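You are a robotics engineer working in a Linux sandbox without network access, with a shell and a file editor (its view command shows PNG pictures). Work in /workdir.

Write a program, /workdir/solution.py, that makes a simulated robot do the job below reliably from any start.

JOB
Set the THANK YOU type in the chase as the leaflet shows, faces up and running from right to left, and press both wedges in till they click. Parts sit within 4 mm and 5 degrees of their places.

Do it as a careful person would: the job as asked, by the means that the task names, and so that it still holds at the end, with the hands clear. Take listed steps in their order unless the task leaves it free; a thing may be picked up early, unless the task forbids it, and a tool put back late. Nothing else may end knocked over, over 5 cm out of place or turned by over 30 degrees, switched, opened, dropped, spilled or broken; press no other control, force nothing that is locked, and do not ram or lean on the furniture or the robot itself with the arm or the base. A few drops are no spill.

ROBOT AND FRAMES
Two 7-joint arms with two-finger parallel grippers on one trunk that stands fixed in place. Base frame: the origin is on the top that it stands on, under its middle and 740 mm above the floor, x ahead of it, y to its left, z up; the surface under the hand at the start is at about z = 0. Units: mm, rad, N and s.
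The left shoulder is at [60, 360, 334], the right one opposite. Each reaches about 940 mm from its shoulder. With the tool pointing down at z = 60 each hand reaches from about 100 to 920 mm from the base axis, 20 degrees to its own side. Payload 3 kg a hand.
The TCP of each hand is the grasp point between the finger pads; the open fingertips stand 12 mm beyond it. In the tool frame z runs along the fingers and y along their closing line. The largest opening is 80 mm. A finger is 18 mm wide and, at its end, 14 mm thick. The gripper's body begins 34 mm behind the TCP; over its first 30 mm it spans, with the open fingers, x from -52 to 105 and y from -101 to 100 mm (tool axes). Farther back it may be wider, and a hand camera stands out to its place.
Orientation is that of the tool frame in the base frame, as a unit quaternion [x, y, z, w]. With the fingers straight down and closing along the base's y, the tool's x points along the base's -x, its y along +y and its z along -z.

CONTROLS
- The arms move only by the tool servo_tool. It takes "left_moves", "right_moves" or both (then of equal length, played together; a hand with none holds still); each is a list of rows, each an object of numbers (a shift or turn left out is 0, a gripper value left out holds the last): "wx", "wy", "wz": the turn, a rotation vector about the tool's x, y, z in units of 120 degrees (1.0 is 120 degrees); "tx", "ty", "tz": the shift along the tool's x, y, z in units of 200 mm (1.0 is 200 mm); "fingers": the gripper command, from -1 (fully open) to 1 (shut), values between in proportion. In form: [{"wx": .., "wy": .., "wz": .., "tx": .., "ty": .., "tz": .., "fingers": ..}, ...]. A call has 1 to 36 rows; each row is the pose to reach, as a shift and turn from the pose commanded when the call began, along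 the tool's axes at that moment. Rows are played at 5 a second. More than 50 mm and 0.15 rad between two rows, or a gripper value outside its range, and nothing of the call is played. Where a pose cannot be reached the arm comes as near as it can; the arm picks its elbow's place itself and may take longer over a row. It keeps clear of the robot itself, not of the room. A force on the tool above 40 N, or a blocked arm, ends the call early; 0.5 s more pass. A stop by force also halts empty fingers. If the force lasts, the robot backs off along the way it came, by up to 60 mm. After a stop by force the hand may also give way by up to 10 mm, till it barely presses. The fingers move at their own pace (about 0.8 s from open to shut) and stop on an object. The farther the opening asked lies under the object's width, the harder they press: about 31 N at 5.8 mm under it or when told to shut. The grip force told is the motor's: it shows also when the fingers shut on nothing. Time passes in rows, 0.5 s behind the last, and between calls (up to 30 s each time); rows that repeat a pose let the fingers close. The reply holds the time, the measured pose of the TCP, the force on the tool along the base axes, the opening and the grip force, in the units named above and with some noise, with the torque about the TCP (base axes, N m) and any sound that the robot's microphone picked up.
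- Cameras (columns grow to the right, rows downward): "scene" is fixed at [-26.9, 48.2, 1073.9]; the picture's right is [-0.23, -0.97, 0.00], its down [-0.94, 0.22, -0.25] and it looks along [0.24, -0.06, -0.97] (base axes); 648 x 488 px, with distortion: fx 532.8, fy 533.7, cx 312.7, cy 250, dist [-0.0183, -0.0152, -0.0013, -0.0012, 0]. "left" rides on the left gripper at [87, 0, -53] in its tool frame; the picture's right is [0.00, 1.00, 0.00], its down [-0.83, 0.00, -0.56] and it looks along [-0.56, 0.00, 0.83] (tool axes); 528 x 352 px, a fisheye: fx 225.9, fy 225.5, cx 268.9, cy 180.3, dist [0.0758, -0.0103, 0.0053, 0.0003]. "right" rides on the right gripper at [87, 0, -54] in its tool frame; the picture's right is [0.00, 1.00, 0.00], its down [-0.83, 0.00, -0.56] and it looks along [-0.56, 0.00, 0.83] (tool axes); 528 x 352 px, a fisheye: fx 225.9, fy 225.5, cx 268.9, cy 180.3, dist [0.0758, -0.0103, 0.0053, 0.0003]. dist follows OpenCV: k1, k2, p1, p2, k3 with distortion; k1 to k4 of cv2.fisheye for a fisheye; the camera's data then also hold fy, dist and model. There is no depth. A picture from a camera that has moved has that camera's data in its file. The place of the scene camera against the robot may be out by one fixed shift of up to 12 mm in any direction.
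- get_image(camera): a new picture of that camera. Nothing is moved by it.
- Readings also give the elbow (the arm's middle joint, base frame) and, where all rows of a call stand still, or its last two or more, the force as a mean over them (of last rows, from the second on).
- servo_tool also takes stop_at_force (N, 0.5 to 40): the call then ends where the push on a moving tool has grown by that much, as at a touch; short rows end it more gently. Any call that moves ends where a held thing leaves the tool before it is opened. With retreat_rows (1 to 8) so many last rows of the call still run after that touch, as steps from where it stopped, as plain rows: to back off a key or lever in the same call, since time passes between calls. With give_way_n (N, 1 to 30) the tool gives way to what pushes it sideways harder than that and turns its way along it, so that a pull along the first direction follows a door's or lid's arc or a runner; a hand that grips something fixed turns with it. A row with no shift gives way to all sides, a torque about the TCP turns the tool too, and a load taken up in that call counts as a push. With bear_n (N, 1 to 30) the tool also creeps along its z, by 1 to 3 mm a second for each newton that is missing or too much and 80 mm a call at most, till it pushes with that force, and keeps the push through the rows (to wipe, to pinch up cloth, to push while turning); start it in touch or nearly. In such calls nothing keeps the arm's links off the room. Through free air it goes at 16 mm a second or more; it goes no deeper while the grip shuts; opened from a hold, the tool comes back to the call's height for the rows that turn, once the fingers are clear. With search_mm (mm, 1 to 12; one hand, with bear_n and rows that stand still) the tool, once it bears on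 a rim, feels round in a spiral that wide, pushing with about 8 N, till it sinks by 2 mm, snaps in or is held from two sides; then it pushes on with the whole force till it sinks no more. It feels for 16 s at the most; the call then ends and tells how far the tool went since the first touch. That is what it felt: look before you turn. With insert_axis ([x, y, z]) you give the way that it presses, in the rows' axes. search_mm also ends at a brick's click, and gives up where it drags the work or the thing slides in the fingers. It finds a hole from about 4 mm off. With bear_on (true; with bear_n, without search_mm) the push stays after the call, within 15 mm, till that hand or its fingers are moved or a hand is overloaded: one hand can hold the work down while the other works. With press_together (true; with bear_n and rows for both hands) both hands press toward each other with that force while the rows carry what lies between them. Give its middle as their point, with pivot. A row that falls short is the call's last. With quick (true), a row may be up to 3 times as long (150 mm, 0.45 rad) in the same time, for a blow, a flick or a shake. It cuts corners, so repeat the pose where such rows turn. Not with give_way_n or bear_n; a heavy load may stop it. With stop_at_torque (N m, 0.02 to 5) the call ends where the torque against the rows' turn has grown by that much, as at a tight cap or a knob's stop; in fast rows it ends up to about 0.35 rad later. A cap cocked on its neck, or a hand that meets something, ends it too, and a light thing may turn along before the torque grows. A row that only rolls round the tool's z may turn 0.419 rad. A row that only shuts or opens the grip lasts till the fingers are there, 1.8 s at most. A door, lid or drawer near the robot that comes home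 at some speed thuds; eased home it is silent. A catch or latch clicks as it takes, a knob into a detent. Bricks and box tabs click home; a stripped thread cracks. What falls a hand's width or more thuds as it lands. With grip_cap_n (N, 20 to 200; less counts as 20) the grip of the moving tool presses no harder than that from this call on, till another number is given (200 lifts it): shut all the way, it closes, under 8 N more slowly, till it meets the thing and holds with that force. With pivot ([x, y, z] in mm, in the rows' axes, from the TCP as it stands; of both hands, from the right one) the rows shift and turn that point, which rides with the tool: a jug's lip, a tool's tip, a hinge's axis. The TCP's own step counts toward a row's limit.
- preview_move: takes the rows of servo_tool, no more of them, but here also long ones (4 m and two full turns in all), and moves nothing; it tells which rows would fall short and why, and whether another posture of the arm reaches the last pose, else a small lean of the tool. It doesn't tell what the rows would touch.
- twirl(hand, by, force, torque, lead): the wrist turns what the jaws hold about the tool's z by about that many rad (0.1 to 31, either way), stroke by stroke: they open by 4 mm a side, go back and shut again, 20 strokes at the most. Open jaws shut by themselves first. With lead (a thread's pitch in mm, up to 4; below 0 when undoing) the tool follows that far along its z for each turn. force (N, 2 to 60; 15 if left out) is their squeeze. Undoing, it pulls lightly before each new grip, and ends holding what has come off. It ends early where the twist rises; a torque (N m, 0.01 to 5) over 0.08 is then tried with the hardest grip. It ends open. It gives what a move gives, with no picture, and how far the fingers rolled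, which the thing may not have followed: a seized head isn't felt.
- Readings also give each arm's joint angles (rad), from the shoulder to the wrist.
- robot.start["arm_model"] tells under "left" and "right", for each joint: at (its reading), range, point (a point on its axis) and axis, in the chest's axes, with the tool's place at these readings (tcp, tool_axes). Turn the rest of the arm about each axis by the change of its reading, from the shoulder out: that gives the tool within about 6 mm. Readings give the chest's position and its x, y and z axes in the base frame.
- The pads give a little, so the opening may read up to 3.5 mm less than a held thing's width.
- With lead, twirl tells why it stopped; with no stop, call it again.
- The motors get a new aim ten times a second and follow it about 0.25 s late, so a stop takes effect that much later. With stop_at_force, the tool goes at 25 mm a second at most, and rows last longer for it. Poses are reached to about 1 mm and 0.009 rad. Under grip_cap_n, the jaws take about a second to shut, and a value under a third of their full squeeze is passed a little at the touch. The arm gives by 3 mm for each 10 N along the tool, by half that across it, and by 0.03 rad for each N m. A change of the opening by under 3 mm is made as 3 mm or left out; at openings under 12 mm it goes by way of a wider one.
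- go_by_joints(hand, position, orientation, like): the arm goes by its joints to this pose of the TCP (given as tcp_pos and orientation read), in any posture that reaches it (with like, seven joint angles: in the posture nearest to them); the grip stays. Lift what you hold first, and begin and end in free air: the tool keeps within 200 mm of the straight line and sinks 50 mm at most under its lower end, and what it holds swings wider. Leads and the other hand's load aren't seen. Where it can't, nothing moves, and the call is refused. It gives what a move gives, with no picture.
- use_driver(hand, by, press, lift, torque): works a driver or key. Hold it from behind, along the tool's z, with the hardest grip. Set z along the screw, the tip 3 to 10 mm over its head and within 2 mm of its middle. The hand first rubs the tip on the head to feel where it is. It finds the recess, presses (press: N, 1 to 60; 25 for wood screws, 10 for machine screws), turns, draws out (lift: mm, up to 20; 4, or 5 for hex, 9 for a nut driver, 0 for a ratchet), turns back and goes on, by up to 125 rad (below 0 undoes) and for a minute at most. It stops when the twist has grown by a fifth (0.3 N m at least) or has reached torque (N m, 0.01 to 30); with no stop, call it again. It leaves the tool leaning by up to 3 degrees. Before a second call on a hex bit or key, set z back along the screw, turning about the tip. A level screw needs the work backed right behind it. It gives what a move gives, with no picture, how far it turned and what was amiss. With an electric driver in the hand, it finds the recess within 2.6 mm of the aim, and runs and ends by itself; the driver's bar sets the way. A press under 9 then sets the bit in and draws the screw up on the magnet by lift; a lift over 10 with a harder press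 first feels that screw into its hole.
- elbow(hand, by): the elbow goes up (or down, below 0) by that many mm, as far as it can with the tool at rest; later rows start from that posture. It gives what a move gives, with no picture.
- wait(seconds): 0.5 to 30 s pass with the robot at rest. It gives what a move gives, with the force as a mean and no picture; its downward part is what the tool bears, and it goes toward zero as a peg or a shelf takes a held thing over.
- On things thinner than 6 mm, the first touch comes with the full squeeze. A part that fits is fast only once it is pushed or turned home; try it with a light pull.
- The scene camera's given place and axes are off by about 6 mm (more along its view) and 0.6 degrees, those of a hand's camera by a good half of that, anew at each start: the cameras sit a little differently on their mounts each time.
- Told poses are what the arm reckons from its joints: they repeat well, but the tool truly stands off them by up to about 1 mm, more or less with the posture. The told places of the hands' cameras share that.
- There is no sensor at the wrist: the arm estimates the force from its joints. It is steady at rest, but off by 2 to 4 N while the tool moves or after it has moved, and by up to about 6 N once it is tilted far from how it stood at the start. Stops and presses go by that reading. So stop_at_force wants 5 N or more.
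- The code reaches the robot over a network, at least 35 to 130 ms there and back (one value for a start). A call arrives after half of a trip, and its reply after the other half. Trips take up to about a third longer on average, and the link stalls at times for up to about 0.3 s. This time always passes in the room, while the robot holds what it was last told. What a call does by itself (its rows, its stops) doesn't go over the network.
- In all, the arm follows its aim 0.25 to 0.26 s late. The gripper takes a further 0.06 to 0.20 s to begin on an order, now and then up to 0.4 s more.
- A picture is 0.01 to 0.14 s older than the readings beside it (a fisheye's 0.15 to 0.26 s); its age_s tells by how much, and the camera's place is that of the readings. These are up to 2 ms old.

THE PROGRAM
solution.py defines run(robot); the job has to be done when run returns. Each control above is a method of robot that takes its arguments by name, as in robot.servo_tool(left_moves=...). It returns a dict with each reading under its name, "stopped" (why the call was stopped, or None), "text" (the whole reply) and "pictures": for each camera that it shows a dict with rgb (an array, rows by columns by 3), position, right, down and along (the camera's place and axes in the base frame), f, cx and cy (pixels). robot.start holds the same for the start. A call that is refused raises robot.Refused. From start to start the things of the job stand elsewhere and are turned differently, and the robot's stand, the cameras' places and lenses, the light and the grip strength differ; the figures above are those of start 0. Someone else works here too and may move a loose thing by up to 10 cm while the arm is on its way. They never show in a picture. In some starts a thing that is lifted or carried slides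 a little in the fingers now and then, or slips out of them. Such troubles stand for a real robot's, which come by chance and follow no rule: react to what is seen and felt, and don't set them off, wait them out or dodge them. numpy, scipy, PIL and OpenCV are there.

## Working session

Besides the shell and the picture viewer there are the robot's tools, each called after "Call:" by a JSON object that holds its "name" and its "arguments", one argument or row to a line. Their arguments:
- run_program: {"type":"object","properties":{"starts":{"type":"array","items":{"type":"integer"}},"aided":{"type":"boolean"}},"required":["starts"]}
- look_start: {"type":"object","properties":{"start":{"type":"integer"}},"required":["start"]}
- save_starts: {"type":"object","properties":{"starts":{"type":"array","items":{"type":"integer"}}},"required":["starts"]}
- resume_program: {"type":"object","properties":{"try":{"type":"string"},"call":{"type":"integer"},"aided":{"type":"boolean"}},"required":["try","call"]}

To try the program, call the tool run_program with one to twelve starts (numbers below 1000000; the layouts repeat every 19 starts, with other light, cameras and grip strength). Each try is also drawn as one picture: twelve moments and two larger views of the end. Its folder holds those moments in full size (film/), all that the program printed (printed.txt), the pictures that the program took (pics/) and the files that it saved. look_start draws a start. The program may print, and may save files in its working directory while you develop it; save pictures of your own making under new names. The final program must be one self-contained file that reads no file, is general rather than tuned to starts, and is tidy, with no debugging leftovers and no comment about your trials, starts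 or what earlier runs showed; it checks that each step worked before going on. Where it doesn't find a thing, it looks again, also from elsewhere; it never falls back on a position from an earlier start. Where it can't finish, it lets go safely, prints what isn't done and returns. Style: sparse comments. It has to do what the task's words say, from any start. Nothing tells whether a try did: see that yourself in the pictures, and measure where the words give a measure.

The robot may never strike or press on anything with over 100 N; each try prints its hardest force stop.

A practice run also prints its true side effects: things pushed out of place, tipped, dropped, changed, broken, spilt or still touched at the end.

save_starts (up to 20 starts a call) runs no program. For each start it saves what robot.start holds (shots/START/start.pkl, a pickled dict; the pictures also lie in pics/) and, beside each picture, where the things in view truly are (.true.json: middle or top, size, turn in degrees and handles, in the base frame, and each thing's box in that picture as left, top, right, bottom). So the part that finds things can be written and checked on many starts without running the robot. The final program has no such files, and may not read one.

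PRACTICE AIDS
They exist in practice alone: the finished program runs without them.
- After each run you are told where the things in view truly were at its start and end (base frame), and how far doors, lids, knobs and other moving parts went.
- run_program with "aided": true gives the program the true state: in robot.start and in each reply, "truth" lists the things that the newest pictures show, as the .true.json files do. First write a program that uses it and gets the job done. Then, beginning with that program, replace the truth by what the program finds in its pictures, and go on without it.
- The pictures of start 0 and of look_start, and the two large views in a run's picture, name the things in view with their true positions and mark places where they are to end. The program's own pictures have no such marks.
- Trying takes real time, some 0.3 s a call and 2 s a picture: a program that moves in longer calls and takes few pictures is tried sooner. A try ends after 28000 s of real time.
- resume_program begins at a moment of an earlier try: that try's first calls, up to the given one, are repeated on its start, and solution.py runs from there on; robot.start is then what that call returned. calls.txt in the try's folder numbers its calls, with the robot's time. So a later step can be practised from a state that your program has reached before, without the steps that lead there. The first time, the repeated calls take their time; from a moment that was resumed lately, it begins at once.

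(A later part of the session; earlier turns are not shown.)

```bash
cd /workdir; cat dev/p2_shapes.py
```

```text
# ---------------------------------------------------------------- shapes

WOOD, PALE, RED, ROSE, LEAF, INK, BRASS, DARK, LIGHT, MAT = range(10)
BOARD, FLOOR, RIM, INNER, OUTER = 8.0, 7.0, 19.0, (67.0, 78.5), (81.0, 92.5)
GUIDES, GUIDE_WIDTH, GUIDE_LENGTH = (-61.6, -22.2, 22.2, 61.6), 8, 12


class Shape:
    """A model in the axes that it has in the chase: outline points for fitting, coloured spots for scoring."""

    def __init__(self, name, size, symmetries=(), plain=False):
        self.name, self.size, self.plain = name, np.array(size, float), plain
        self.symmetries = [np.eye(3)] + [turn(axis, 180) for axis in symmetries]
        self.boxes = [box(-self.size / 2, self.size / 2)]
        self.edges, self.spots = np.zeros((0, 13)), np.zeros((0, 8))
        self.body = self

    def outline(self, corners, normal, beyond, colour, spacing):
        """The sides of a face, anticlockwise about its normal; each counts where the face beyond it is unseen."""
        for a, b, other in zip(corners, np.roll(corners, -1, 0), np.broadcast_to(beyond, corners.shape)):
            count = round(np.linalg.norm(b - a) / spacing)
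            rows = [np.r_[a + (b - a) * (i + 0.5) / count, unit(b - a), normal, other, colour] for i in range(count)]
            self.edges = np.vstack([self.edges, *rows])

    def paint(self, corners, normal, colour, spacing):
        """Spreads spots over a convex face."""
        u = unit(corners[1] - corners[0])
        axes = np.array([u, np.cross(normal, u)])
        flat = (corners - corners[0]) @ axes.T
        low, span = flat.min(0), np.ptp(flat, axis=0)
        counts = np.maximum(np.round(span / spacing), 1)
        grid = low + (np.array(list(product(*map(np.arange, counts)))) + 0.5) * span / counts
        grid = grid[[cv2.pointPolygonTest(np.float32(flat), tuple(g), False) > 0 for g in grid]]
        tail = np.tile(np.r_[normal, np.prod(span / counts), colour], (len(grid), 1))
        self.spots = np.vstack([self.spots, np.hstack([corners[0] + grid @ axes, tail])])

    def prism(self, profile, y0, y1, colour, spacing):
        """A convex body whose (x, z) profile runs anticlockwise as seen from -y."""
        near, far = (np.array([(x, y, z) for x, z in profile], float) for y in (y0, y1))
        normals = np.cross(Y, unit(np.roll(near, -1, 0) - near))
        faces = [(near, -Y, normals), (far[::-1], Y, np.roll(normals[::-1], -1, 0))]
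        for i, normal in enumerate(normals):
            j = (i + 1) % len(near)
            faces.append((np.array([near[i], far[i], far[j], near[j]]), normal, [normals[i - 1], Y, normals[j], -Y]))
        for corners, normal, beyond in faces:
            self.outline(corners, normal, beyond, colour, spacing)
            self.paint(corners, normal, colour, spacing)
        return self


def rectangle(x0, x1, z0, z1):
    return [(x0, z0), (x1, z0), (x1, z1), (x0, z1)]


def level(points, z):
    return np.array([(x, y, z) for x, y in points], float)


def ring(text, mirrored=False):
    points = np.array([pair.split(',') for pair in text.split()], np.float32)
    return np.vstack([points, points[::-1] * np.float32([1, -1])]) if mirrored else points


def type_block(name, width, colour, rings, symmetries=()):
    """Its glyph is given by rings of x,y points: anticlockwise round the face, clockwise round a hole."""
    shape = Shape(name, (40, width, 23), symmetries)
    shape.prism(rectangle(-19.75, 19.75, -11.3, 9.3), 0.25 - width / 2, width / 2 - 0.25, WOOD, 3)
    shape.spots = shape.spots[shape.spots[:, 5] < 0.5]
    shape.body = copy(shape)
    shape.paint(level(rectangle(-20, 20, -width / 2, width / 2), 9.5), Z, WOOD, 1.5)
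    for points in rings:
        shape.outline(level(points, 11.5), Z, -Z, colour, 1.6)
    for spot in shape.spots:
        if spot[5] > 0.5 and sum(cv2.pointPolygonTest(points, tuple(spot[:2]), False) > 0 for points in rings) % 2:
            spot[[2, 7]] = 11.5, colour
    return shape


def chase_shape():
    """Its origin lies on the table under its middle."""
    (a, b), (A, B) = INNER, OUTER
    shape = Shape('chase', (2 * A, 2 * B, RIM)).prism(rectangle(-A, A, 0, RIM - 0.5), -B, B, DARK, 5)
    shape.edges = shape.edges[shape.edges[:, 2] > RIM - 1]
    shape.spots = shape.spots[shape.spots[:, 5] > 0.5]
    shape.spots[(np.abs(shape.spots[:, :2]) < INNER).all(1), 6:] = 8, LIGHT
    shape.outline(level(rectangle(-a, a, -b, b)[::-1], RIM - 0.5), Z, [-Y, -X, Y, X], DARK, 5)
    shape.boxes = [box((-A, -B, 0), (A, B, FLOOR))]
    for s in (-1, 1):
        shape.boxes += [box((s * a, -B, 0), (s * A, B, RIM)), box((-A, s * b, 0), (A, s * B, RIM))]
    for y in GUIDES:
        low, high = (-a, y - GUIDE_WIDTH / 2, FLOOR), (GUIDE_LENGTH - a, y + GUIDE_WIDTH / 2, RIM)
        shape.boxes.append(box(low, high))
        shape.prism(rectangle(low[0], high[0], FLOOR, RIM), low[1], high[1], BRASS, 4)
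    return shape


BAR = Shape('bar', (18, 155, 15), (X, Y, Z), True).prism(rectangle(-8.8, 8.8, -7.3, 7.3), -77.3, 77.3, PALE, 4)
WEDGE = Shape('wedge', (16, 30, 34), (Z,), True).prism(
    [(-6, -17), (6, -17), (8, -8), (8, 15.5), (6.5, 17), (-6.5, 17), (-8, 15.5), (-8, -8)], -15, 15, RED, 2)
CHASE = chase_shape()
PETAL = level(ring('12,-4.7 15,-3.1 16.3,-1 16.3,1 15,3.1 12,4.7 8.4,4.9'), 0)
FAR_ROW = [
    type_block('K', 32, INK, [ring(
        '17.5,14.5 10.3,14.5 10.3,12.6 3.8,6.7 -10.3,12.9 -10.3,14.5 -17.5,14.5 -17.5,4.7 -4,-1.2 -5,-2.4 -10.3,-2.4 '
        '-10.3,-0.8 -17.5,-0.8 -17.5,-14.5 -10.3,-14.5 -10.3,-12.6 10.3,-12.6 10.3,-14.5 17.5,-14.5'),
        ring('10.3,2.2 10.3,-2.4 5,-2.4')]),
    type_block('N', 30, INK, [ring(
        '17.5,13.6 10.3,13.6 10.3,12.1 -17.5,12.1 -17.5,3.6 2,-5.2 -10.3,-5.2 -10.3,-3.7 -17.5,-3.7 -17.5,-13.6 '
        '-10.3,-13.6 -10.3,-12.1 10.3,-12.1 10.3,-13.6 17.5,-13.6 17.5,-2.5 0,5.2 10.3,5.2 10.3,3.7 17.5,3.7')]),
    type_block('A', 31, INK, [ring('17.5,6.7 -10.3,12.4 -10.3,14.1 -17.5,14.1', True),
                              ring('-6.8,1.3 -6.8,-3 -10.3,-3.6 -10.3,1.9'), ring('7,-0.8 -1.5,-2.2 -1.5,0.6')]),
    type_block('H', 34, INK, [ring('17.5,15.5 10.3,15.5 10.3,13.3 -10.3,13.3 -10.3,15.5 -17.5,15.5', True),
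                              ring('10.3,-2.7 3.1,-2.7', True), ring('-3.1,-2.7 -10.3,-2.7', True)], [Z]),
    type_block('T', 28, INK, [ring('17.5,12.5 6.7,12.5 6.7,4.8 -10.3,4.8 -10.3,7.1 -17.5,7.1', True)])]
NEAR_ROW = [
    type_block('flower', 35, LEAF, [np.float32(np.vstack([PETAL @ turn(Z, -60 * i) for i in range(6)])[:, :2]),
                                    ring('3,-1.2 1.2,-3 -1.2,-3 -3,-1.2', True)], [Z]),
    type_block('U', 27, INK, [ring('17.5,12 10.5,12 10.5,10.3 -7.5,10.3 -12,9.3 -15.4,6.8 -17.3,3', True),
                              ring('10,-1.8 -9.4,-1.8', True)]),
    type_block('O', 26, INK, [ring('17.4,3 15.6,6.6 11.8,9.4 5,11.2 -5,11.2 -11.8,9.4 -15.6,6.6 -17.4,3', True),
                              ring('9.2,-2.2 -9.2,-2.2', True)], [Z]),
    type_block('Y', 29, INK, [ring('17.5,13 10.3,13 10.3,11.6 -5.5,4.9 -10.3,4.9 -10.3,6.7 -17.5,6.7', True),
                              ring('11,3.5 11,-0.6 3.8,1.4')]),
    type_block('heart', 38, ROSE, [ring('9.7,0 13.5,2 15.7,5 16.2,8.3 14.9,12.3 11.5,15.4 7,16.5 2.5,15.5 -2,12 '
                                        '-9.5,4.5 -16,0', True)])]
BLOCKS = FAR_ROW + NEAR_ROW
```

```bash
cd /workdir; cat dev/p3_vision.py
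```

```text
# ---------------------------------------------------------------- vision

CELL = 4.0
WORTH = np.where(np.arange(10) == INK, 0.45, 1)
UPRIGHT, SIDEWAYS, ENDWISE = np.eye(3), turn(X, 90), turn(Y, 90)


def ramp(x, zero, one):
    return np.clip((x - zero) / (one - zero), 0, 1)


def colour_maps(rgb):
    """How well each pixel fits each colour, after balancing on the table's white."""
    log = np.log(cv2.GaussianBlur(rgb, (0, 0), 0.6) + 6)
    u, v = log[..., 0] - log[..., 1], log[..., 1] - log[..., 2]
    grey = (np.abs(u) < 0.22) & (np.abs(v) < 0.22) & (rgb.max(-1) < 250) & (rgb.min(-1) > 25)
    white = grey & (log[..., 1] >= np.percentile(log[..., 1][grey], 55))
    u, v = u - np.median(u[white]), v - np.median(v[white])
    hue, tint = np.degrees(np.arctan2(v, u)), np.hypot(u, v)
    light = np.exp(log.max(-1) - np.median(log.max(-1)[white]))

    def band(low, high):
        return ramp(hue, low - 4, low + 4) * ramp(hue, high + 4, high - 4)

    return np.stack([
        band(38, 85) * ramp(tint, 0.13, 0.25), band(48, 90) * ramp(tint, 0.07, 0.13) * ramp(tint, 0.5, 0.38),
        band(10, 44) * ramp(tint, 0.2, 0.35), band(-20, 14) * ramp(tint, 0.25, 0.45),
        band(100, 145) * ramp(tint, 0.15, 0.3), np.maximum(ramp(tint, 0.36, 0.2), ramp(light, 0.18, 0.12)),
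        band(66, 92) * ramp(tint, 0.4, 0.65), ramp(light, 0.65, 0.35) * ramp(tint, 0.35, 0.15),
        ramp(light, 0.45, 0.65) * ramp(tint, 0.2, 0.1), band(143, 176) * ramp(tint, 0.2, 0.35)], -1), light


def sample(image, uv):
    flat = np.float32(uv).reshape(-1, uv.shape[-2], 2)
    return cv2.remap(image, flat, None, cv2.INTER_LINEAR).reshape(uv.shape[:-1] + image.shape[2:])


def hidden(points, eye, boxes):
    """Whether a box stands between the eye and each point."""
    blocked = np.zeros(points.shape[:-1], bool)
    for pose, half in boxes:
        start, run = (eye - pose.p) @ pose.R, (points - eye) @ pose.R + 1e-9
        a, b = (0.7 - half - start) / run, (half - 0.7 - start) / run
        enter, leave = np.minimum(a, b).max(-1), np.maximum(a, b).min(-1)
        blocked |= (enter < leave) & (enter < 0.995) & (leave > 0)
    return blocked


class View:
    """A picture of a hand's camera; mount is how the camera truly sits against its told place."""

    def __init__(self, picture, tool, opening, mount):
        self.picture, self.tool = picture, tool
        axes = np.array([picture['right'], picture['down'], picture['along']]).T
        self.told = Pose(picture['position'], Rotation.from_matrix(axes).as_matrix())
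        self.eye = self.told @ mount
        self.rgb = np.float32(picture['rgb'])
        maps, self.light = colour_maps(self.rgb)
        self.maps = [np.ascontiguousarray(maps[..., i], np.float32) for i in range(maps.shape[-1])]
        v, u = np.indices(self.light.shape)
        self.clear = np.float32((np.hypot(u - picture['cx'], v - picture['cy']) < 250)
                                & (v < 328 - (u - picture['cx']) ** 2 / 1300))
        for finger in finger_boxes(opening):
            outline = cv2.convexHull(np.int32(self.project(tool(box_skin(finger, 50))).round()))
            cv2.fillConvexPoly(self.clear, outline, 0)
        self.clear = cv2.erode(self.clear, np.ones((5, 5)), borderValue=0)

    def project(self, points):
        q, c = (points - self.eye.p) @ self.eye.R, self.picture
        r = np.hypot(q[..., 0], q[..., 1]) + 1e-9
        t = np.minimum(np.arctan2(r, q[..., 2]), 1.5)
        scale = t * np.polyval([*c['dist'][3::-1], 1], t * t) / r
        return q[..., :2] * scale[..., None] * [c['f'], c['fy']] + [c['cx'], c['cy']]

    def sees(self, points, cover=()):
        return (sample(self.clear, self.project(points)) > 0.9) & ~hidden(points, self.eye.p, cover)

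    def spots(self, shape, pose, cover=()):
        """The shape's spots that face the camera: their places, colours, areas as seen and how glare may hide them."""
        points = pose(shape.spots[:, :3])
        normals = shape.spots[:, 3:6] @ pose.R.T
        facing = np.sum(unit(self.eye.p - points) * normals, 1)
        glare = (normals[:, 2] > 0.7) * ramp(facing, 0.7, 0.55)
        seen = (facing > 0.05) & self.sees(points, cover)
        return points[seen], shape.spots[seen, 7].astype(int), (shape.spots[:, 6] * facing)[seen], glare[seen]

    def edges(self, shape, pose, reach, cover=()):
        """Finds the outline within reach (px): points, pixels per mm of their shift, offsets and strengths."""
        points = pose(shape.edges[:, :3])
        along, normal, beyond = (shape.edges[:, i:i + 3] @ pose.R.T for i in (3, 6, 9))
        sight = unit(self.eye.p - points)
        facing, other = np.sum(sight * normal, 1), np.sum(sight * beyond, 1)
        crease = (other > 0.15) & (normal[:, 2] > beyond[:, 2] + 0.3) & (np.sum(normal * beyond, 1) < 0.5) & shape.plain
        use = (facing > 0) & (other <= 0) | crease & (facing > 0.15)
        if use.any():
            use[use] = self.sees(points[use], cover)
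        if not use.any():
            return np.zeros((0, 3)), np.zeros((0, 3)), np.zeros(0), np.zeros(0)
        points, along, crease, colours = points[use], along[use], crease[use], shape.edges[use, 12].astype(int)
        uv = self.project(points)
        slope = (self.project(points[:, None] + 0.1 * np.eye(3)) - uv[:, None]) / 0.1
        outward = unit(np.einsum('nij,ni->nj', slope, along))[:, ::-1] * [-1, 1]
        steps = np.arange(-reach - 2, reach + 2.01, 0.5)
        line = uv[:, None] + steps[:, None] * outward[:, None]
        rgb, fits = sample(self.rgb, line), np.zeros(line.shape[:2])
        for colour in set(colours):
            fits[colours == colour] = sample(self.maps[colour], line[colours == colour])
        inner, outer = fits[:, :-6], fits[:, 6:]
        gate = np.where(crease[:, None], np.minimum(inner, outer), np.maximum(inner - outer, 0))
        gate *= sample(self.clear, line)[:, 3:-3]
        change = np.linalg.norm(rgb[:, 4:-2] - rgb[:, 2:-4], axis=-1)
        peak = (change[:, 1:-1] >= change[:, :-2]) & (change[:, 1:-1] > change[:, 2:])
        merit = peak * (np.sqrt(change) * gate)[:, 1:-1] / (1 + (steps[4:-4] / reach) ** 2)
        rows, best = np.arange(len(points)), merit.argmax(1) + 1
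        a, b, c = (change[rows, best + k] for k in (-1, 0, 1))
        offset = steps[best + 3] + np.clip(0.25 * (a - c) / np.minimum(a - 2 * b + c, -1e-6), -0.3, 0.3)
        strength = (merit.max(1) > 0) * ramp(gate[rows, best], 0.05, 0.4) * ramp(b, 3, 10)
        return points, np.einsum('nij,nj->ni', slope, outward), offset, strength


def motion_columns(points, slopes, centre):
    return np.hstack([slopes, np.radians(np.cross(points - centre, slopes))])


def solve(columns, offsets, strengths, scale, stiffness, pull=0):
    """A least-squares step that pays little heed to stray offsets."""
    weights = strengths
    for _ in range(4):
        step = np.linalg.solve((columns.T * weights) @ columns + np.diag(stiffness),
                               (columns.T * weights) @ offsets + stiffness * pull)
        weights = strengths / (1 + ((offsets - columns @ step) / scale) ** 2) ** 1.5
    return step


LOOSE, FLAT = np.array([30, 30, 10, 15, 15, 30]), np.array([30, 30, 0.01, 0.01, 0.01, 30])


def fit(shape, pose, views, cover=(), reaches=(7, 5, 3, 2, 1.5), doubt=LOOSE, axes=UPRIGHT):
    """Moves the pose till the outline lies on the pictures' edges; doubt is how far off it may be (mm, degrees)."""
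    first, basis = pose, np.kron(np.eye(2), axes)
    for reach in reaches:
        edges = [view.edges(shape, pose, reach, cover) for view in views]
        points, slopes, offsets, strengths = map(np.concatenate, zip(*edges))
        step = solve(motion_columns(points, slopes, pose.p) @ basis, offsets, strengths, reach / 3,
                     (reach / 2 / np.array(doubt)) ** 2, first.offset_from(pose) @ basis)
        pose = pose.nudged(basis @ step)
    return pose


def judge(shape, pose, views, cover=()):
    """The area (mm2) that the pose explains, its share of the area in sight, the share of the outline found, and
    how well a letter's wood and ink go with the pixels' warmth. Each view may be off by a millimetre of its own."""
    gain = area = found = length = like = letter = 0
    for view in views:
        _, slopes, offsets, strengths = view.edges(shape, pose, 2.5, cover)
        shift = solve(slopes, offsets, strengths, 1, np.full(3, 1 + strengths.sum() / 25))
        found, length = found + strengths @ ramp(np.abs(offsets - slopes @ shift), 1.3, 0.3), length + len(offsets)
        points, colours, areas, glare = view.spots(shape, pose + shift, cover)
        if not len(points):
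            continue
        uv = view.project(points)
        fits = np.choose(colours, [sample(m, uv) for m in view.maps])
        areas = areas * np.maximum(fits * (colours != INK), 1 - 0.8 * glare)
        gain, area = gain + areas @ ((1 + WORTH[colours]) * fits - 1), area + areas @ WORTH[colours]
        face = (points - pose.p - shift) @ pose.R[:, 2] > 9
        if 50 < (colours[face] == INK).sum() < face.sum() - 20:
            warmth = sample(view.rgb, uv[face]) @ [1, 0, -1]
            like, letter = like + face.sum() * np.corrcoef(warmth, colours[face] == WOOD)[0, 1], letter + face.sum()
    return gain / len(views), gain / max(area, 1), found / max(length, 1), like / letter if letter else 0.7


def sweep(poses_by_shape, views, centre, radius, pitch, floors, cover=()):
    """Tries each shape and turn at all places near the centre and on all floors; the best places, best first."""
    trials = [(shape, R) for shape, turns in poses_by_shape for R in turns]
    extent = max(np.linalg.norm(shape.size) for shape, _ in trials)
    n = fft.next_fast_len(int((2 * radius + 1.25 * extent) / pitch))
    ticks = (np.arange(n) - n // 2) * pitch
    grid = np.stack([*np.meshgrid(ticks + centre[0], ticks + centre[1], indexing='ij'), np.zeros((n, n))], -1)
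    spectra = np.zeros((len(floors), len(trials), n, n // 2 + 1), np.complex64)
    for view in views:
        sight = unit(view.eye.p - centre)
        planes = [grid + (floor + 15) * Z for floor in floors]
        pixels, seen = [view.project(p) for p in planes], [view.sees(p, cover) for p in planes]
        scene, row = {}, 0
        for shape, turns in poses_by_shape:
            turns = np.array(turns)
            points = shape.spots[:, :3] @ turns.transpose(0, 2, 1)
            points[..., 2] += np.array([rest_height(shape, R) for R in turns])[:, None] - 15
            cells = np.round((points[..., :2] - points[..., 2:] * sight[:2] / sight[2]) / pitch).astype(int) % n
            cells = (np.arange(len(turns))[:, None] * n + cells[..., 0]) * n + cells[..., 1]
            areas = shape.spots[:, 6] * np.maximum((sight @ turns) @ shape.spots[:, 3:6].T, 0)
            for colour in set(shape.spots[:, 7].astype(int)):
                if colour not in scene:
                    scene[colour] = fft.rfft2(np.float32([((1 + WORTH[colour]) * sample(view.maps[colour], uv) - 1) * s
                                                          for uv, s in zip(pixels, seen)]))
                own = shape.spots[:, 7] == colour
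                stamps = np.bincount(cells[:, own].ravel(), areas[:, own].ravel(), len(turns) * n * n)
                spectra[:, row:row + len(turns)] += scene[colour][:, None] * fft.rfft2(np.float32(stamps).reshape(-1, n, n)).conj()
            row += len(turns)
    near = np.hypot(*np.meshgrid(ticks, ticks)) <= radius
    scores = fft.irfft2(spectra, (n, n))[:, :, near].transpose(1, 0, 2).reshape(len(trials), -1) / len(views)
    results = []
    for (shape, R), score in zip(trials, scores):
        floor, place = divmod(score.argmax(), near.sum())
        results.append((score.max(), shape, Pose(grid[near][place] + (floors[floor] + rest_height(shape, R)) * Z, R)))
    return sorted(results, key=lambda r: -r[0])


def underside(R):
    """The part's axis that points most nearly down."""
    k = np.abs(R[2]).argmax()
    return -np.sign(R[2, k]) * np.eye(3)[k]


def rest_height(shape, R):
    return 0 if shape.name == 'chase' else np.abs(R[2]) @ shape.size / 2


def calibrate(views, chase):
    """Fits the camera's mount and the chase's place together, from pictures taken at several turns of the hand."""
    mount = np.zeros(6)
    doubt = np.r_[FLAT, 5, 5, 9, 0.7, 0.7, 0.7]
    for reach in (14, 10, 7, 5, 3, 2, 2, 1.5, 1.5):
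        rows = []
        for view in views:
            points, slopes, offsets, strengths = view.edges(CHASE, chase, reach, placed(CHASE, chase))
            own = motion_columns((points - view.eye.p) @ view.told.R, slopes @ view.told.R, 0)
            rows.append((np.hstack([motion_columns(points, slopes, chase.p), -own]), offsets, strengths))
        step = solve(*map(np.concatenate, zip(*rows)), reach / 3, (reach / 2 / doubt) ** 2, np.r_[np.zeros(6), -mount])
        chase, mount = chase.nudged(step[:6]), mount + step[6:]
        for view in views:
            view.eye = view.told @ Pose().nudged(mount)
    return Pose().nudged(mount), chase


def placed(shape, pose):
    return [(pose @ frame, half) for frame, half in shape.boxes]


def alike(shape, R, other, tolerance=0.45):
    return np.abs(R @ np.array(shape.symmetries) - other).max((1, 2)).min() < tolerance


def spun(shape, stances, step):
    """The stances turned about the vertical, without those that look alike."""
    turns = []
    for R in (turn(Z, yaw) @ stance for stance in stances for yaw in range(0, 360, step)):
        if not turns or np.abs(np.array(turns)[:, None] - R @ np.array(shape.symmetries)).max((2, 3)).min() > 0.01:
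            turns.append(R)
    return shape, turns


USUAL = [spun(block, [UPRIGHT], 10) for block in BLOCKS] + [
    spun(BAR, [UPRIGHT, ENDWISE], 4), spun(WEDGE, [UPRIGHT, SIDEWAYS, ENDWISE, turn(X, 180)], 12)]
TOPPLED = [spun(block, [SIDEWAYS, SIDEWAYS.T, ENDWISE, ENDWISE.T, turn(X, 180)], 12) for block in BLOCKS]


def tumbled(shape):
    """All the ways in which the shape may have come to lean on something."""
    if shape is BAR:
        return [spun(BAR, [turn(X, pitch) @ turn(Y, roll) for roll in (0, 45, 90, 135)], 4) for pitch in (0, 7, 14)]
    stances = [UPRIGHT, SIDEWAYS, SIDEWAYS.T, ENDWISE, ENDWISE.T, turn(X, 180)]
    return [spun(shape, [turn(axis, tilt) @ R for R in stances], 15) for axis in (X, Y) for tilt in (-23, 23, 45)]


def find_chase(views):
    found = sweep([spun(CHASE, [UPRIGHT], 6)], views, np.array([340, -70, 0]), 300, 5, [0])
    pose = fit(CHASE, found[0][2], views, doubt=FLAT)
    return pose if judge(CHASE, pose, views)[0] > 3500 else None


def find_chase_again(views, last):
    """The chase near its last pose, by its frame alone, as it may be full."""
    frame = copy(CHASE)
    frame.spots = CHASE.spots[CHASE.spots[:, 7] != LIGHT]
    found = sweep([(frame, [turn(Z, yaw) @ last.R for yaw in range(-30, 31, 3)])], views, last.p, 130, 3, [0])
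    poses = [fit(CHASE, pose, views, placed(CHASE, pose), doubt=FLAT) for _, _, pose in found[:4]]
    return max(poses + [last], key=lambda pose: judge(CHASE, pose, views, placed(CHASE, pose))[2])


def find_leaflet(views):
    """The standing leaflet as a box, by matching the tones of its lower row of pictures."""
    pattern = np.ones((28, 102), np.float32)
    for tone, left, right, top, bottom in ((0.7, 3, 24, 6, 23), (0.7, 28, 49, 6, 23), (0.35, 54, 75, 3, 19),
                                           (0.35, 77, 100, 3, 23)):
        pattern[top:bottom, left:right] = tone
    z, y = np.meshgrid(np.arange(118, 6, -4), np.arange(500, -600, -4), indexing='ij')
    best = 0.5, None
    for x, yaw in product(range(400, 640, 4), range(-12, 13, 3)):
        frame = Pose((x, 0, 0), turn(Z, yaw) @ turn(Y, 27))
        points = frame(np.stack([0 * y, y, z], -1))
        tones, weights = 0, 1e-3
        for view in views:
            uv = view.project(points)
            clear = sample(view.clear, uv)
            tones, weights = tones + clear * (np.minimum(sample(view.light, uv), 1) - 0.8), weights + clear
        match = cv2.matchTemplate(np.float32(tones / weights), pattern, cv2.TM_CCOEFF_NORMED)[0]
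        if match.max() > best[0]:
            best = match.max(), box((0, -212, 0), (180, 212, 297), frame @ Pose(Y * (298 - 4 * match.argmax())))
    return best[1]


class Part:
    """A shape at a pose, with how well the pictures bear it out."""

    def __init__(self, shape, pose, views=(), cover=()):
        self.shape, self.pose, self.rivals, self.checked = shape, pose, [], False
        if views:
            self.gain, self.share, self.sharp, self.like = judge(shape, pose, views, cover)
            self.faced = max(unit(view.eye.p - pose.p) @ pose.R[:, 2] for view in views)
            evenness = 1 if shape.plain else 3 * (self.faced < 0.2)
            self.merit = (self.gain * np.clip(self.share / (0.8 if shape.plain else 0.9), 0, 1) ** evenness
                          * (0.3 + self.sharp) * max(self.like / 0.7, 0.1) ** 2)
            self.merit *= 1.06 if np.abs(pose.R[2]).max() > 0.9999 else 1
            self.sure = (self.share > (0.45 if shape.plain else 0.3) and self.sharp > (0.28 if self.share > 0.6 else 0.38)
                         and self.gain > 0.2 * np.prod(np.sort(shape.size)[1:]))

    def resembles(self, other):
        return self.shape is other.shape and alike(self.shape, self.pose.R, other.pose.R)

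    def overlaps(self, other):
        return min(box_gap(self.pose.p, other.boxes()), box_gap(other.pose.p, self.boxes())) < 3

    def is_level(self):
        return np.abs(self.pose.R[2]).max() > 0.999

    def echo(self, views, boxes):
        """How much of it is seen only in front of the boxes."""
        echoed = area = 0
        for view in views:
            points, _, areas, _ = view.spots(self.shape, self.pose, boxes)
            echoed, area = echoed + areas @ hidden(2 * points - view.eye.p, view.eye.p, boxes), area + areas.sum()
        return echoed / max(area, 1)

    def is_plain_to_see(self):
        """Whether no other reading of the pictures comes close; of a toppled block only its face's side counts."""
        rivals, face = self.rivals, self.pose.R[:, 2]
        if self.shape in BLOCKS:
            if face[2] > -0.7 and self.faced < (0.7 if face[2] > 0.7 else 0.45):
                return False
            rivals = [part for part in rivals if face[2] > 0.7 or part.pose.R[:, 2] @ face < 0.7]
        return not rivals or rivals[0].merit < 0.94 * self.merit

    def boxes(self, margin=0):
        return [(pose, half + margin) for pose, half in placed(self.shape, self.pose)]


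def best_fit(shape, poses, views, cover, doubt):
    return max((Part(shape, fit(shape, pose, views, cover, (5, 3, 2, 1.5), doubt), views, cover) for pose in poses),
               key=lambda part: part.merit)


def slid(shape, pose):
    """Starts for a fit; only its short ends tell where a bar lies along its length."""
    return [pose + shift * pose.R[:, 1] for shift in ((0, -6, 6) if shape is BAR else (0,))]


def nearest_views(views, point, cover, count=4):
    around = point + 14 * np.array([X, -X, Y, -Y, Z, 0 * Z])
    ranked = sorted(((v.sees(around, cover).mean() ** 2 / np.linalg.norm(v.eye.p - point), i)
                     for i, v in enumerate(views)), reverse=True)
    return [views[i] for merit, i in ranked[:count] if merit > 0.6 * ranked[0][0]]


def leanings(shape, R):
    """Turns near R, as the shape would take them with one side on a board's edge."""
    ahead = R[:, np.argmax(shape.size * (np.abs(R[2]) < 0.5))]
    turns = []
    for way in (turn(Z, bearing) @ ahead for bearing in range(0, 360, 45)):
        slope = min(17, np.degrees(10 / (np.abs(way @ R) @ shape.size)))
        turns += [turn(np.cross(way, Z), slope) @ turn(Z, yaw) @ R for yaw in ((0,) if shape is BAR else (-4, 4))]
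    return shape, turns


def shortlist(kinds, views, point, floors, cover):
    """The best poses that take in the point and differ in shape or turn; a wedge gets some in each stance."""
    found = []
    for long, radius, pitch in ((False, 22, 1.5), (True, 80, 3)):
        group = [kind for kind in kinds if (kind[0] is BAR) == long]
        batches = np.cumsum([len(turns) for _, turns in group]) * len(floors) * (1 + 2 * long) // 1500
        for batch in set(batches):
            found += sweep([kind for kind, b in zip(group, batches) if b == batch], views, point, radius, pitch, floors, cover)
    best = []
    for score, shape, pose in sorted(found, key=lambda f: -f[0]):
        if score < (0.4 * best[0][0] if best else 40) or len(best) >= (12 if best and best[0][1] is WEDGE else 8):
            break
        same = [p.R for _, s, p in best if s is shape and (underside(p.R) @ underside(pose.R)) ** 2 > 0.5]
        if len(same) < 4 and not any(alike(shape, pose.R, R) for R in same) and box_gap(point, placed(shape, pose)) < 9:
            best.append((score, shape, pose))
    return [(shape, pose) for _, shape, pose in best]


def identify(views, point, kinds, cover, floors=(0, BOARD), hints=()):
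    """The candidates for a thing at the point, best first."""
    def fitted(trials, doubt):
        return [Part(shape, fit(shape, pose, views, cover, (4, 3, 2, 1.5), doubt), views, cover) for shape, pose in trials]

    flat = shortlist(kinds, views, point, floors, cover)
    leaning = shortlist([leanings(shape, pose.R) for shape, pose in flat], views, point, floors, cover)
    hinted = [(part.shape, part.pose) for part in hints if box_gap(point, part.boxes()) < 9]
    parts = sorted(fitted(flat, FLAT) + fitted(leaning[:6] + hinted, LOOSE), key=lambda part: -part.merit)
    if parts and parts[0].shape is WEDGE:
        parts += fitted([(WEDGE, parts[0].pose @ Pose(R=R)) for R in (turn(X, 180), SIDEWAYS, SIDEWAYS.T)], (30, 30, 2, 2, 2, 30))
    parts += fitted([(part.shape, pose) for part in parts[:2] for pose in slid(part.shape, part.pose)], LOOSE)
    return sorted((part for part in parts if part.sure and box_gap(part.pose.p, cover) > 0), key=lambda part: -part.merit)


def plan_view(views, centre, radius, height, colours, cover):
    """A grid over the table, and how far the pictures show one of the colours at each of its points."""
    ticks = np.arange(-radius, radius + 1, CELL)
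    x, y = np.meshgrid(ticks, ticks, indexing='ij')
    grid = np.stack([x + centre[0], y + centre[1], np.full(x.shape, height)], -1)
    colour, weights = 0, 1e-3
    for view in views:
        weight = view.sees(grid, cover) * (300 / np.linalg.norm(grid - view.eye.p, axis=-1)) ** 6
        colour = colour + weight * sample(np.max(view.maps[colours], 0), view.project(grid))
        weights = weights + weight
    return grid, colour / weights * (np.hypot(x, y) <= radius)


def find_parts(views, centre, radius, chase, cover, hints, dropped, is_credible):
    """The parts that lie round the centre; those that were dropped may lean in any way."""
    grid, colour = plan_view(views, centre, radius, max(18, centre[2]), slice(INK), cover)
    colour *= box_gap(grid, [box((-300, -560, -99), (320, 560, 99), chase)]) < 0
    parts = []
    for _ in range(40):
        heat = ndimage.gaussian_filter(colour, 2.2)
        if heat.max() < 0.15:
            break
        point = grid.reshape(-1, 3)[heat.argmax()]
        floors = (0, BOARD, RIM, FLOOR + 23) if dropped and box_gap(point, placed(CHASE, chase)) < 35 else (0, BOARD)
        known = cover + [b for part in parts for b in part.boxes(2.5)]
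        near, found = nearest_views(views, point, known), []
        for kinds in [USUAL, TOPPLED, *map(tumbled, dropped)] if near else []:
            found += [part for part in identify(near, point, kinds, known, floors, hints) if is_credible(part, near, parts)]
            found.sort(key=lambda part: -part.merit)
            if heat.max() < 0.4 or found and found[0].share > 0.6 and found[0].sharp > 0.45:
                break
        print(point, heat.max().round(2), len(near), ['%s %d %d %.2f %.2f %.2f' % (p.shape.name, p.merit, p.gain, p.share, p.sharp, p.like) for p in found[:4]]) if VERBOSE else 0  # DEBUG
        if found:
            parts.append(found[0])
            found[0].rivals = [part for part in found if not part.resembles(found[0])]
            colour *= box_gap(grid, found[0].boxes()) > 7
        colour *= np.linalg.norm(grid - point, axis=-1) > 14
    return parts
VERBOSE = 0  # DEBUG
```

```bash
cd /workdir; sed -n 1,400p dev/p4_job.py
```

```text
# ---------------------------------------------------------------- holds

def places():
    """Each part's place in the chase, in the leaflet's order; the rows are packed to the right."""
    slots = []
    for row, x in ((FAR_ROW, INNER[0] - 20), (NEAR_ROW, INNER[0] - 78)):
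        y = -INNER[1]
        for shape in row[::-1]:
            slots.append((shape, Pose((x, y + shape.size[1] / 2, FLOOR + 11.5))))
            y += shape.size[1]
        slots.append((BAR, Pose((x - 29, 0, FLOOR + 7.5))))
    return slots + [(WEDGE, Pose((9 - INNER[0], np.mean(pair), FLOOR + 17))) for pair in (GUIDES[:2], GUIDES[2:])]


SLOTS = places()
CARRY = 60.0


def cheapest(options, price, limit=12.0, slack=0.6):
    """The best of (prior, option) pairs; price gives an option's further cost and its result."""
    best = limit, None
    for prior, option in sorted(options, key=lambda pair: pair[0]):
        if prior > best[0] - slack:
            break
        cost, result = price(*option)
        if prior + cost < best[0]:
            best = prior + cost, result
    return best


def misgiving(tool, tried, within):
    """A cost on tool poses near those that have not got the job on."""
    return 3 * sum(np.abs(tool.offset_from(pose)).max() < within for pose in tried)


def turns_needed(shape, down):
    return int(1 + min((down @ symmetry)[2] for symmetry in shape.symmetries).round())


def width_of(shape, hold):
    return np.abs(hold.R[:, 1]) @ shape.size


def make_hold(shape, closing, down, lean, depth, shift=0):
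    """The tool's pose in the part's axes, with the fingers' lowest corner depth below the part's top."""
    z, across = turn(closing, lean) @ down, np.cross(closing, down)
    reach = TIP * (z @ down) + 9 * abs(z @ across)
    p = down * (depth - reach - np.abs(down) @ shape.size / 2) + across * (shift - 6 * (z @ across))
    return Pose(p, np.array([np.cross(closing, z), closing, z]).T)


def setting_holds(shape):
    """Holds in which an upright part can go into the chase, each with a cost."""
    if shape is BAR:
        ways = [(0.1 * (6.5 - depth) + abs(shift) / 25, 0, depth, shift)
                for depth in (6.5, 5) for shift in (0, -12, 12, -24, 24)]
    else:
        depths = (16, 11) if shape is WEDGE else (11.5, 9, 7)
        ways = [(abs(lean) / 15 + 0.25 * (depths[0] - depth) + abs(shift) / 6, lean, depth, shift)
                for lean in (0, -12, 12) for depth in depths for shift in ((0,) if shape is WEDGE else (0, -5, 5))]
    closing = Y if shape is WEDGE else X
    return [(cost, make_hold(shape, sign * closing, -Z, *way)) for cost, *way in ways for sign in (1, -1)]


def floor_gap(shape, hold, down):
    """The gap between the hand and a floor on which the part lies with that side down."""
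    hand = hold(np.vstack([HAND_HULL, finger_skin(width_of(shape, hold))]))
    return np.abs(down) @ shape.size / 2 - (hand @ down).max()


def moving_holds(shape, down):
    """Holds for putting a part elsewhere, each with a cost and the side that then lies down."""
    holds = []
    height = np.abs(down) @ shape.size
    for closing in (c for c in (X, -X, Y, -Y, Z, -Z) if c @ down == 0 and np.abs(c) @ shape.size < 60):
        across = np.cross(closing, down)
        length = np.abs(across) @ shape.size
        for depth in (min(height - 2.5, 16), min(height - 6, 12), 6):
            shallow = 0.2 * max(11 - depth, 0)
            for lean, shift in product((0, 20, -20, 35, -35, 50), (0, 0.2, -0.2) + (0.4, -0.4) * (shape is BAR)):
                cost = 2 * (turns_needed(shape, down) > 0) + shallow + abs(lean) / 40 + 20 * shift ** 2
                holds.append((cost, make_hold(shape, closing, down, lean, depth, shift * length), down))
            for lean, margin in product((50, 55), (5, 2) if length < 60 else ()):
                cost = 2 * (turns_needed(shape, down) > 0) + shallow + 4 - margin / 3
                holds.append((cost, make_hold(shape, closing, down, lean, depth, margin - length / 2), down))
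            for lean, back in product((45, 50, 55, 60, -30, -35, -40, -45), (0.1, 0.25)):
                below = np.sign(lean) * across
                if turns_needed(shape, below) < turns_needed(shape, down):
                    hold = make_hold(shape, closing, down, lean, depth, -np.sign(lean) * back * length)
                    holds.append((shallow + 2 * back, hold, below))
    return [(cost, hold, below) for cost, hold, below in holds if floor_gap(shape, hold, below) > 2]


def way_out(tool):
    """The direction in which the fingers leave a part: across the jaws, between the tool's axis and up."""
    up = unit(Z - (Z @ tool.R[:, 1]) * tool.R[:, 1])
    return unit(up - tool.R[:, 2])


def load_of(shape, hold):
    return hold.inv()(box_skin(shape.boxes[0], 40))


def standoff(tool, load):
    """The pose on the way out from which hand and load pass over everything that lies on the table."""
    way = way_out(tool)
    low = tool(np.vstack([HAND_HULL, load]))[:, 2].min()
    return tool + way * max((CARRY - low) / way[2], 40)


def seating(index, hold):
    """The part's way into its place, in the chase's axes, as strokes that may each end in a touch."""
    shape, slot = SLOTS[index]
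    if shape is BAR:
        slot = Pose(slot.p, turn(X, 6))
    barrier = FLOOR + 23 if shape is BAR else RIM if shape in FAR_ROW else FLOOR + 15
    rise = max(1.2, barrier + 1.3 - (slot @ hold)(finger_skin(width_of(shape, hold)))[:, 2].min())
    if shape is WEDGE:
        strokes = [(-6, 0, 24), (-6, 0, 13.3), (2, 0, 13.3)], [(-0.3, 0, 13.3), (0, 0, 5)]
    elif shape is BAR:
        strokes = [(-3, 2.5, rise + 10), (-3, 2.5, rise)], [(-0.5, 0, rise), (0, -2.8, rise)]
    elif SLOTS[index + 1][0] is BAR:
        strokes = [(-6, 5, 25), (-6, 5, 16.5), (-6, -1.6, 16.5)], [(-6, -0.7, 16.5), (-6, -0.7, rise)], [(0.2, -0.7, rise)]
    else:
        strokes = [(-7, 5, 25), (-7, 5, rise)], [(-1, -0.3, rise), (0.2, -0.3, rise)]
    return [[slot + shift for shift in stroke] for stroke in strokes]


# ---------------------------------------------------------------- the job

class Job:
    def __init__(self, robot):
        self.robot = robot
        self.arms = left, right = Arm(robot, 'left'), Arm(robot, 'right')
        left.other, right.other = right, left
        left.obstacles = right.obstacles = lambda: POST + self.tall
        self.arm = right
        self.tall, self.loose, self.failed, self.rests, self.on_boards = [], [], [], [], []
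        self.seated, self.clicked, self.dropped, self.vetoes = set(), set(), set(), set()
        self.chase = self.mat = self.carried = self.origin = self.grip_width = None
        self.audited = True

    # what stands where

    def in_chase(self):
        return [Part(SLOTS[i][0], self.chase @ SLOTS[i][1]) for i in self.seated]

    def boxes(self, but=None):
        return placed(CHASE, self.chase) + [b for part in self.loose + self.in_chase() if part is not but for b in part.boxes()]

    def is_over_chase(self, part):
        return (np.abs(self.chase.inv()(part.pose.p)[:2]) < OUTER).all()

    def resting_spots(self):
        """Places known to be flat: on the mat, and midway between those where parts lay on one board."""
        between = [np.r_[(a + b) / 2, BOARD] for a, b in combinations(self.on_boards, 2) if 40 < np.linalg.norm(a - b) < 160]
        between = list({tuple(spot // 45): spot for spot in between}.values())
        return np.vstack([self.mat[0][::8, ::8][self.mat[1][::8, ::8]], *between])

    def fixed_cover(self):
        guides = [(pose, half + 2.5) for pose, half in placed(CHASE, self.chase)[-len(GUIDES):]]
        return self.tall + placed(CHASE, self.chase) + guides + [b for part in self.in_chase() for b in part.boxes(3)]

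    def on_mat(self, points):
        grid, green = self.mat
        cells = np.clip(np.round((points[..., :2] - grid[0, 0, :2]) / CELL).astype(int), 0, len(grid) - 1)
        return green[cells[..., 0], cells[..., 1]]

    def clearance(self, tool, opening, boxes):
        """The least gap of hand and fingers to the table and the things on it, on the way in to a pose."""
        points = tool(np.vstack([HAND_SKIN, finger_skin(opening)]))
        points = points[points[:, 2] < CARRY]
        if not len(points):
            return CARRY
        floor = (points[:, 2] - BOARD * ~self.on_mat(points)).min()
        points = np.vstack([points + rise * way_out(tool) for rise in (0, 8, 20)])
        near = [(pose, half) for pose, half in boxes if np.linalg.norm(pose.p - tool.p) < 190 + half.max()]
        return min(floor + 2, box_gap(points, near).min())

    # looking

    def look(self):
        arm = self.arm
        time.sleep(0.4)
        reply = self.robot.get_image(camera=arm.side)
        view = View(reply['pictures'][arm.side], arm.pose, arm.opening, arm.mount)
        record(self, view, reply)  # DEBUG
        return view

    def veto(self, reason):
        """Stops on one picture's word. Glare can mislead it, so when closer looks have led back here, touch decides."""
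        self.vetoes ^= {reason}
        if reason in self.vetoes:
            raise Setback(reason)
        print('   waived:', reason)  # DEBUG

    def go(self, arm, pose, then=()):
        self.arm = arm
        arm.go(pose, then)

    def look_from(self, stations):
        views = []
        for arm, pose in stations:
            try:
                self.go(arm, pose)
                views.append(self.look())
            except Setback as setback:
                print('no look from there:', setback)  # DEBUG
        return views

    def nearer_arm(self, y):
        return self.arms[int(y < 0)]

    def find_fixtures(self):
        self.tall = [box((490, -700, 0), (900, 700, 200))]
        for x, ys, z in ((380, (60, -200), 290), (360, (-320, -80, 160), 330), (330, (220, 0, -250), 260)):
            views = self.look_from([(self.arms[1], pointing_down((x, y, z), 0, 10)) for y in ys])
            chase, leaflet = (find_chase(views), find_leaflet(views)) if views else (None, None)
            if chase and leaflet:
                self.chase, self.tall = chase, [leaflet]
                return
        raise Setback('the chase or the leaflet was not found')

    def calibrate(self, arm):
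        stations = [(arm, pointing_down(self.chase.p + height * Z, -arm.outward * yaw, lean))
                    for yaw, height, lean in ((0, 90, 10), (80, 130, 20), (160, 90, 10), (80, 60, 5))]
        views = self.look_from(stations)
        mount, chase = calibrate(views, self.chase) if len(views) > 2 else (None, None)
        if not mount or judge(CHASE, chase, views, placed(CHASE, chase))[2] < 0.4:
            raise Setback('the %s camera could not be calibrated on the chase' % arm.side)
        arm.mount, self.chase = mount, chase

    def update(self, views, centre, radius, doubted=()):
        """Refits the known parts round the centre, forgets those that are gone and adds those that are new."""
        fixed, doubted, unseen = self.fixed_cover(), list(doubted), []
        self.loose = [part for part in self.loose if part not in doubted]
        for old in [part for part in self.loose if np.linalg.norm((part.pose.p - centre)[:2]) < radius + 30]:
            cover = fixed + [b for part in self.loose + doubted if not part.overlaps(old) for b in part.boxes()]
            near = nearest_views(views, old.pose.p, cover)
            if len(near) > 1:
                new = Part(old.shape, fit(old.shape, old.pose, near, cover, doubt=(5, 5, 3, 4, 4, 5)), near, cover)
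                if new.sure and new.sharp > 0.5 and not any(part.overlaps(new) for part in doubted):
                    old.pose = new.pose
                else:
                    self.loose.remove(old)
                    doubted.append(old)
                    unseen += [old] * bool(new.share > 0.2)
        known = fixed + [b for part in self.loose for b in part.boxes(3)]
        found = find_parts(views, centre, radius, self.chase, known, doubted, self.dropped, self.is_credible)
        self.loose += found + [old for old in unseen if not any(part.overlaps(old) for part in found)]

    def is_credible(self, part, views, found):
        """False for a find that would cut into something or hover, or that only repeats what lies behind it."""
        known = found + self.loose + self.in_chase()
        boxes = [b for other in known for b in other.boxes()]
        skin = box_skin(part.boxes()[0], 10)
        height = skin[:, 2].min()
        if box_gap(part.pose.p, boxes) < 5 or height < -6 or box_gap(part.pose.p, self.tall) < 25:
            return False
        fallen = any(shape is part.shape or shape in BLOCKS and part.shape in BLOCKS for shape in self.dropped)
        if fallen and self.is_over_chase(part) and sum(other.shape is part.shape for other in known) < 2:
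            return True
        if box_gap(skin, boxes + placed(CHASE, self.chase)).min() < 6:
            borne = fallen or height < BOARD + 5
        else:
            borne = part.is_level() and height < 3 if self.on_mat(skin).all() else height < BOARD + 5
        return borne and part.echo(views, boxes) < 0.5

    def look_round(self, point):
        x, y = np.clip(point[0], 300, self.chase.p[0] + 100), point[1]
        views = self.look_from([(self.nearer_arm(y), pointing_down((x + dx, y + dy, 170), 0, 24))
                                for dx, dy in ((-30, -70), (30, 0), (-30, 70))])
        if views:
            self.update(views, point * [1, 1, 0], 150)

    def survey(self, shift=0):
        ys = self.chase.p[1] + shift + np.arange(-480, 481, 160)
        rows = ((300 + shift / 2, 26), (self.chase.p[0] + 100 - shift / 2, 18))
        stations = [(self.nearer_arm(y), pointing_down((x, y, 190), 0, lean))
                    for i, y in enumerate(ys if self.arm.outward < 0 else ys[::-1]) for x, lean in rows[::(-1) ** i]]
        views = self.look_from(stations)
        if not views:
            raise Setback('the table could not be looked over')
        grid, green = plan_view(views, self.chase.p, 320, 0, slice(MAT, None), self.tall)
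        self.mat = grid, ndimage.minimum_filter(ndimage.gaussian_filter(green, 1.5), 3) > 0.5
        self.loose = []
        self.update(views, self.chase.p, 650)
        report(self, 'survey')  # DEBUG

    def vantage(self, part, views, tried):
        """Moves to a new place for a close look: a block is seen by its face, a bar side-on, a wedge in profile."""
        centre, R = part.pose.p, part.pose.R
        axis = R[:, 0 if abs(R[2, 1]) > 0.7 else 1]
        heading = np.degrees(np.arctan2(axis[1], axis[0])) + 90 * (part.shape is BAR)
        face = R[:, 2] if part.shape in BLOCKS and R[2, 2] > -0.5 else Z
        urge = 0 if part.shape is WEDGE else 3 if any(unit(v.eye.p - centre) @ face > 0.7 for v in views) else 10
        options = []
        for key in set(product(range(2), (-15, 0, 20, 40), range(0, 360, 45), (0, -70, 70))) - tried:
            side, lean, yaw, shift = key
            arm = self.arms[side]
            pose = pointing_down(centre, heading + yaw, lean) @ Pose((0, shift, -72))
            eye = pose((87, 0, -53))
            askew = (abs(np.sin(np.radians(yaw + 45 * (len(views) == 1 and part.shape is WEDGE)))) * (1.5 if part.shape.plain else 0.1)
                     + urge * max(0, 0.78 - unit(eye - centre) @ face) + abs(lean + 15 * (part.shape is WEDGE)) / 40)
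            known = sum(max(0, 90 - np.linalg.norm(eye - view.eye.p)) / 25 for view in views)
            options.append((abs(shift) / 70 + askew + known + 0.6 * (arm is not self.arm)
                            + 0.002 * angle_between(pose.R[:, 0], arm.pose.R[:, 0]), (arm, pose, key)))
        _, choice = cheapest(options, lambda arm, pose, key: (arm.effort(pose), (arm, pose, key)), 16)
        if not choice:
            raise Setback('no place from which to see the %s' % part.shape.name)
        tried.add(choice[2])
        return self.look_from([choice[:2]])

    def inspect(self, part):
        """Looks closely till it is plain what lies at the part's place and how; returns that, if anything."""
        views, tried, found = [], set(), None
        for _ in range(6):
            views += self.vantage(found or part, views, tried)
            if len(views) < 2:
                continue
            self.update(views, part.pose.p, 65, [found or part])
            found = min(self.loose, key=lambda p: box_gap(part.pose.p, p.boxes()), default=None)
            if not found or box_gap(part.pose.p, found.boxes()) > 5:
                self.loose = [other for other in self.loose if box_gap(part.pose.p, other.boxes()) > 25]
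                return self.look_round(part.pose.p)
            found.checked = True
            report(self, 'inspect', found, len(views))  # DEBUG
            if len(views) >= 4 or found.is_plain_to_see():
                break
        return found

    def fetch(self, shape):
        """A closely seen part of that shape."""
        def promise(part):
            if part.shape is shape:
                return 3 + part.checked - np.linalg.norm(part.pose.p - self.chase.p) / 1000
            if part.checked and part.pose.R[2, 2] > 0.7 or part.shape.plain or shape.plain:
                return 0
            twins = sum(p.shape is part.shape for p in self.loose) + any(SLOTS[i][0] is part.shape for i in self.seated)
            return (twins > 1) + (part.pose.R[2, 2] < 0.7) + max(
                [r.merit / part.merit for r in part.rivals if r.shape is shape], default=0)

        for attempt in range(8):
            part = max(self.loose, key=promise, default=None)
            if not part or promise(part) < 0.5 or attempt == 4:
                self.survey(np.random.default_rng(len(self.failed) + attempt).uniform(-60, 60))
                continue
            part = self.inspect(part)
            if part and (part.shape is shape or shape in BLOCKS and part.shape in BLOCKS and part.pose.R[2, 2] < 0.7):
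                return part
        raise Setback('the %s was not found' % shape.name)

    def refit_chase(self, views, cover=()):
        """The chase's pose as these views show it, if they do."""
        cover = self.boxes() + list(cover)
        chase = fit(CHASE, self.chase, views, cover, doubt=(30, 30, 0.5, 0.1, 0.1, 30))
        if judge(CHASE, chase, views, cover)[2] < (0.18 if np.abs(chase.offset_from(self.chase)).max() < 2.5 else 0.3):
            return None
        print('      chase', chase.offset_from(self.chase)[[0, 1, 2, 5]], '%.2f' % judge(CHASE, chase, views, cover)[2])  # DEBUG
        self.chase = Pose(chase.p * [1, 1, 0], turn(Z, chase.offset_from(Pose())[5]))
        return chase

    def check_chase(self, view, cover=()):
        chase = self.refit_chase([view], cover)
        if not chase:
            self.veto('the chase is not where it was')
        return chase or self.chase

    # planning

    def pick_cost(self, arm, part, hold, boxes):
        """The cost of taking the part in this hold, and the opening to come in with."""
        tool, width = part.pose @ hold, width_of(part.shape, hold)
        options = []
        for gap, extra in ((7, 0), (3.5, 0.6)):
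            room = self.clearance(tool, width + 2 * gap, boxes)
            options.append((extra + 0.5 * max(0, 4 - room) if room > 1 else np.inf, width + 2 * gap))
        cost, opening = min(options)
        cost += misgiving(tool, self.failed, 8)
        if cost < np.inf:
            cost += arm.effort(standoff(tool, load_of(part.shape, hold)), tool) + 0.6 * (arm is not self.arm)
        return cost, opening

    def plan_setting(self, part, boxes, holds):
        shape = part.shape
        slot = next((pose for i, (other, pose) in enumerate(SLOTS) if other is shape and i not in self.seated), Pose(20 * Z))

        def price(arm, pose, hold):
            cost, opening = self.pick_cost(arm, Part(shape, pose), hold, boxes)
            tool = self.chase @ slot @ hold
            if cost < np.inf:
                cost += arm.effort(standoff(tool, load_of(shape, hold)), tool)
            return cost, (arm, hold, opening, pose)

        poses = [part.pose @ Pose(R=R) for R in shape.symmetries if (part.pose.R @ R)[2, 2] > 0.7]
        return cheapest([(cost, (arm, pose, hold)) for cost, hold in holds for arm in self.arms for pose in poses],
                        price, 9, 1.2)
```

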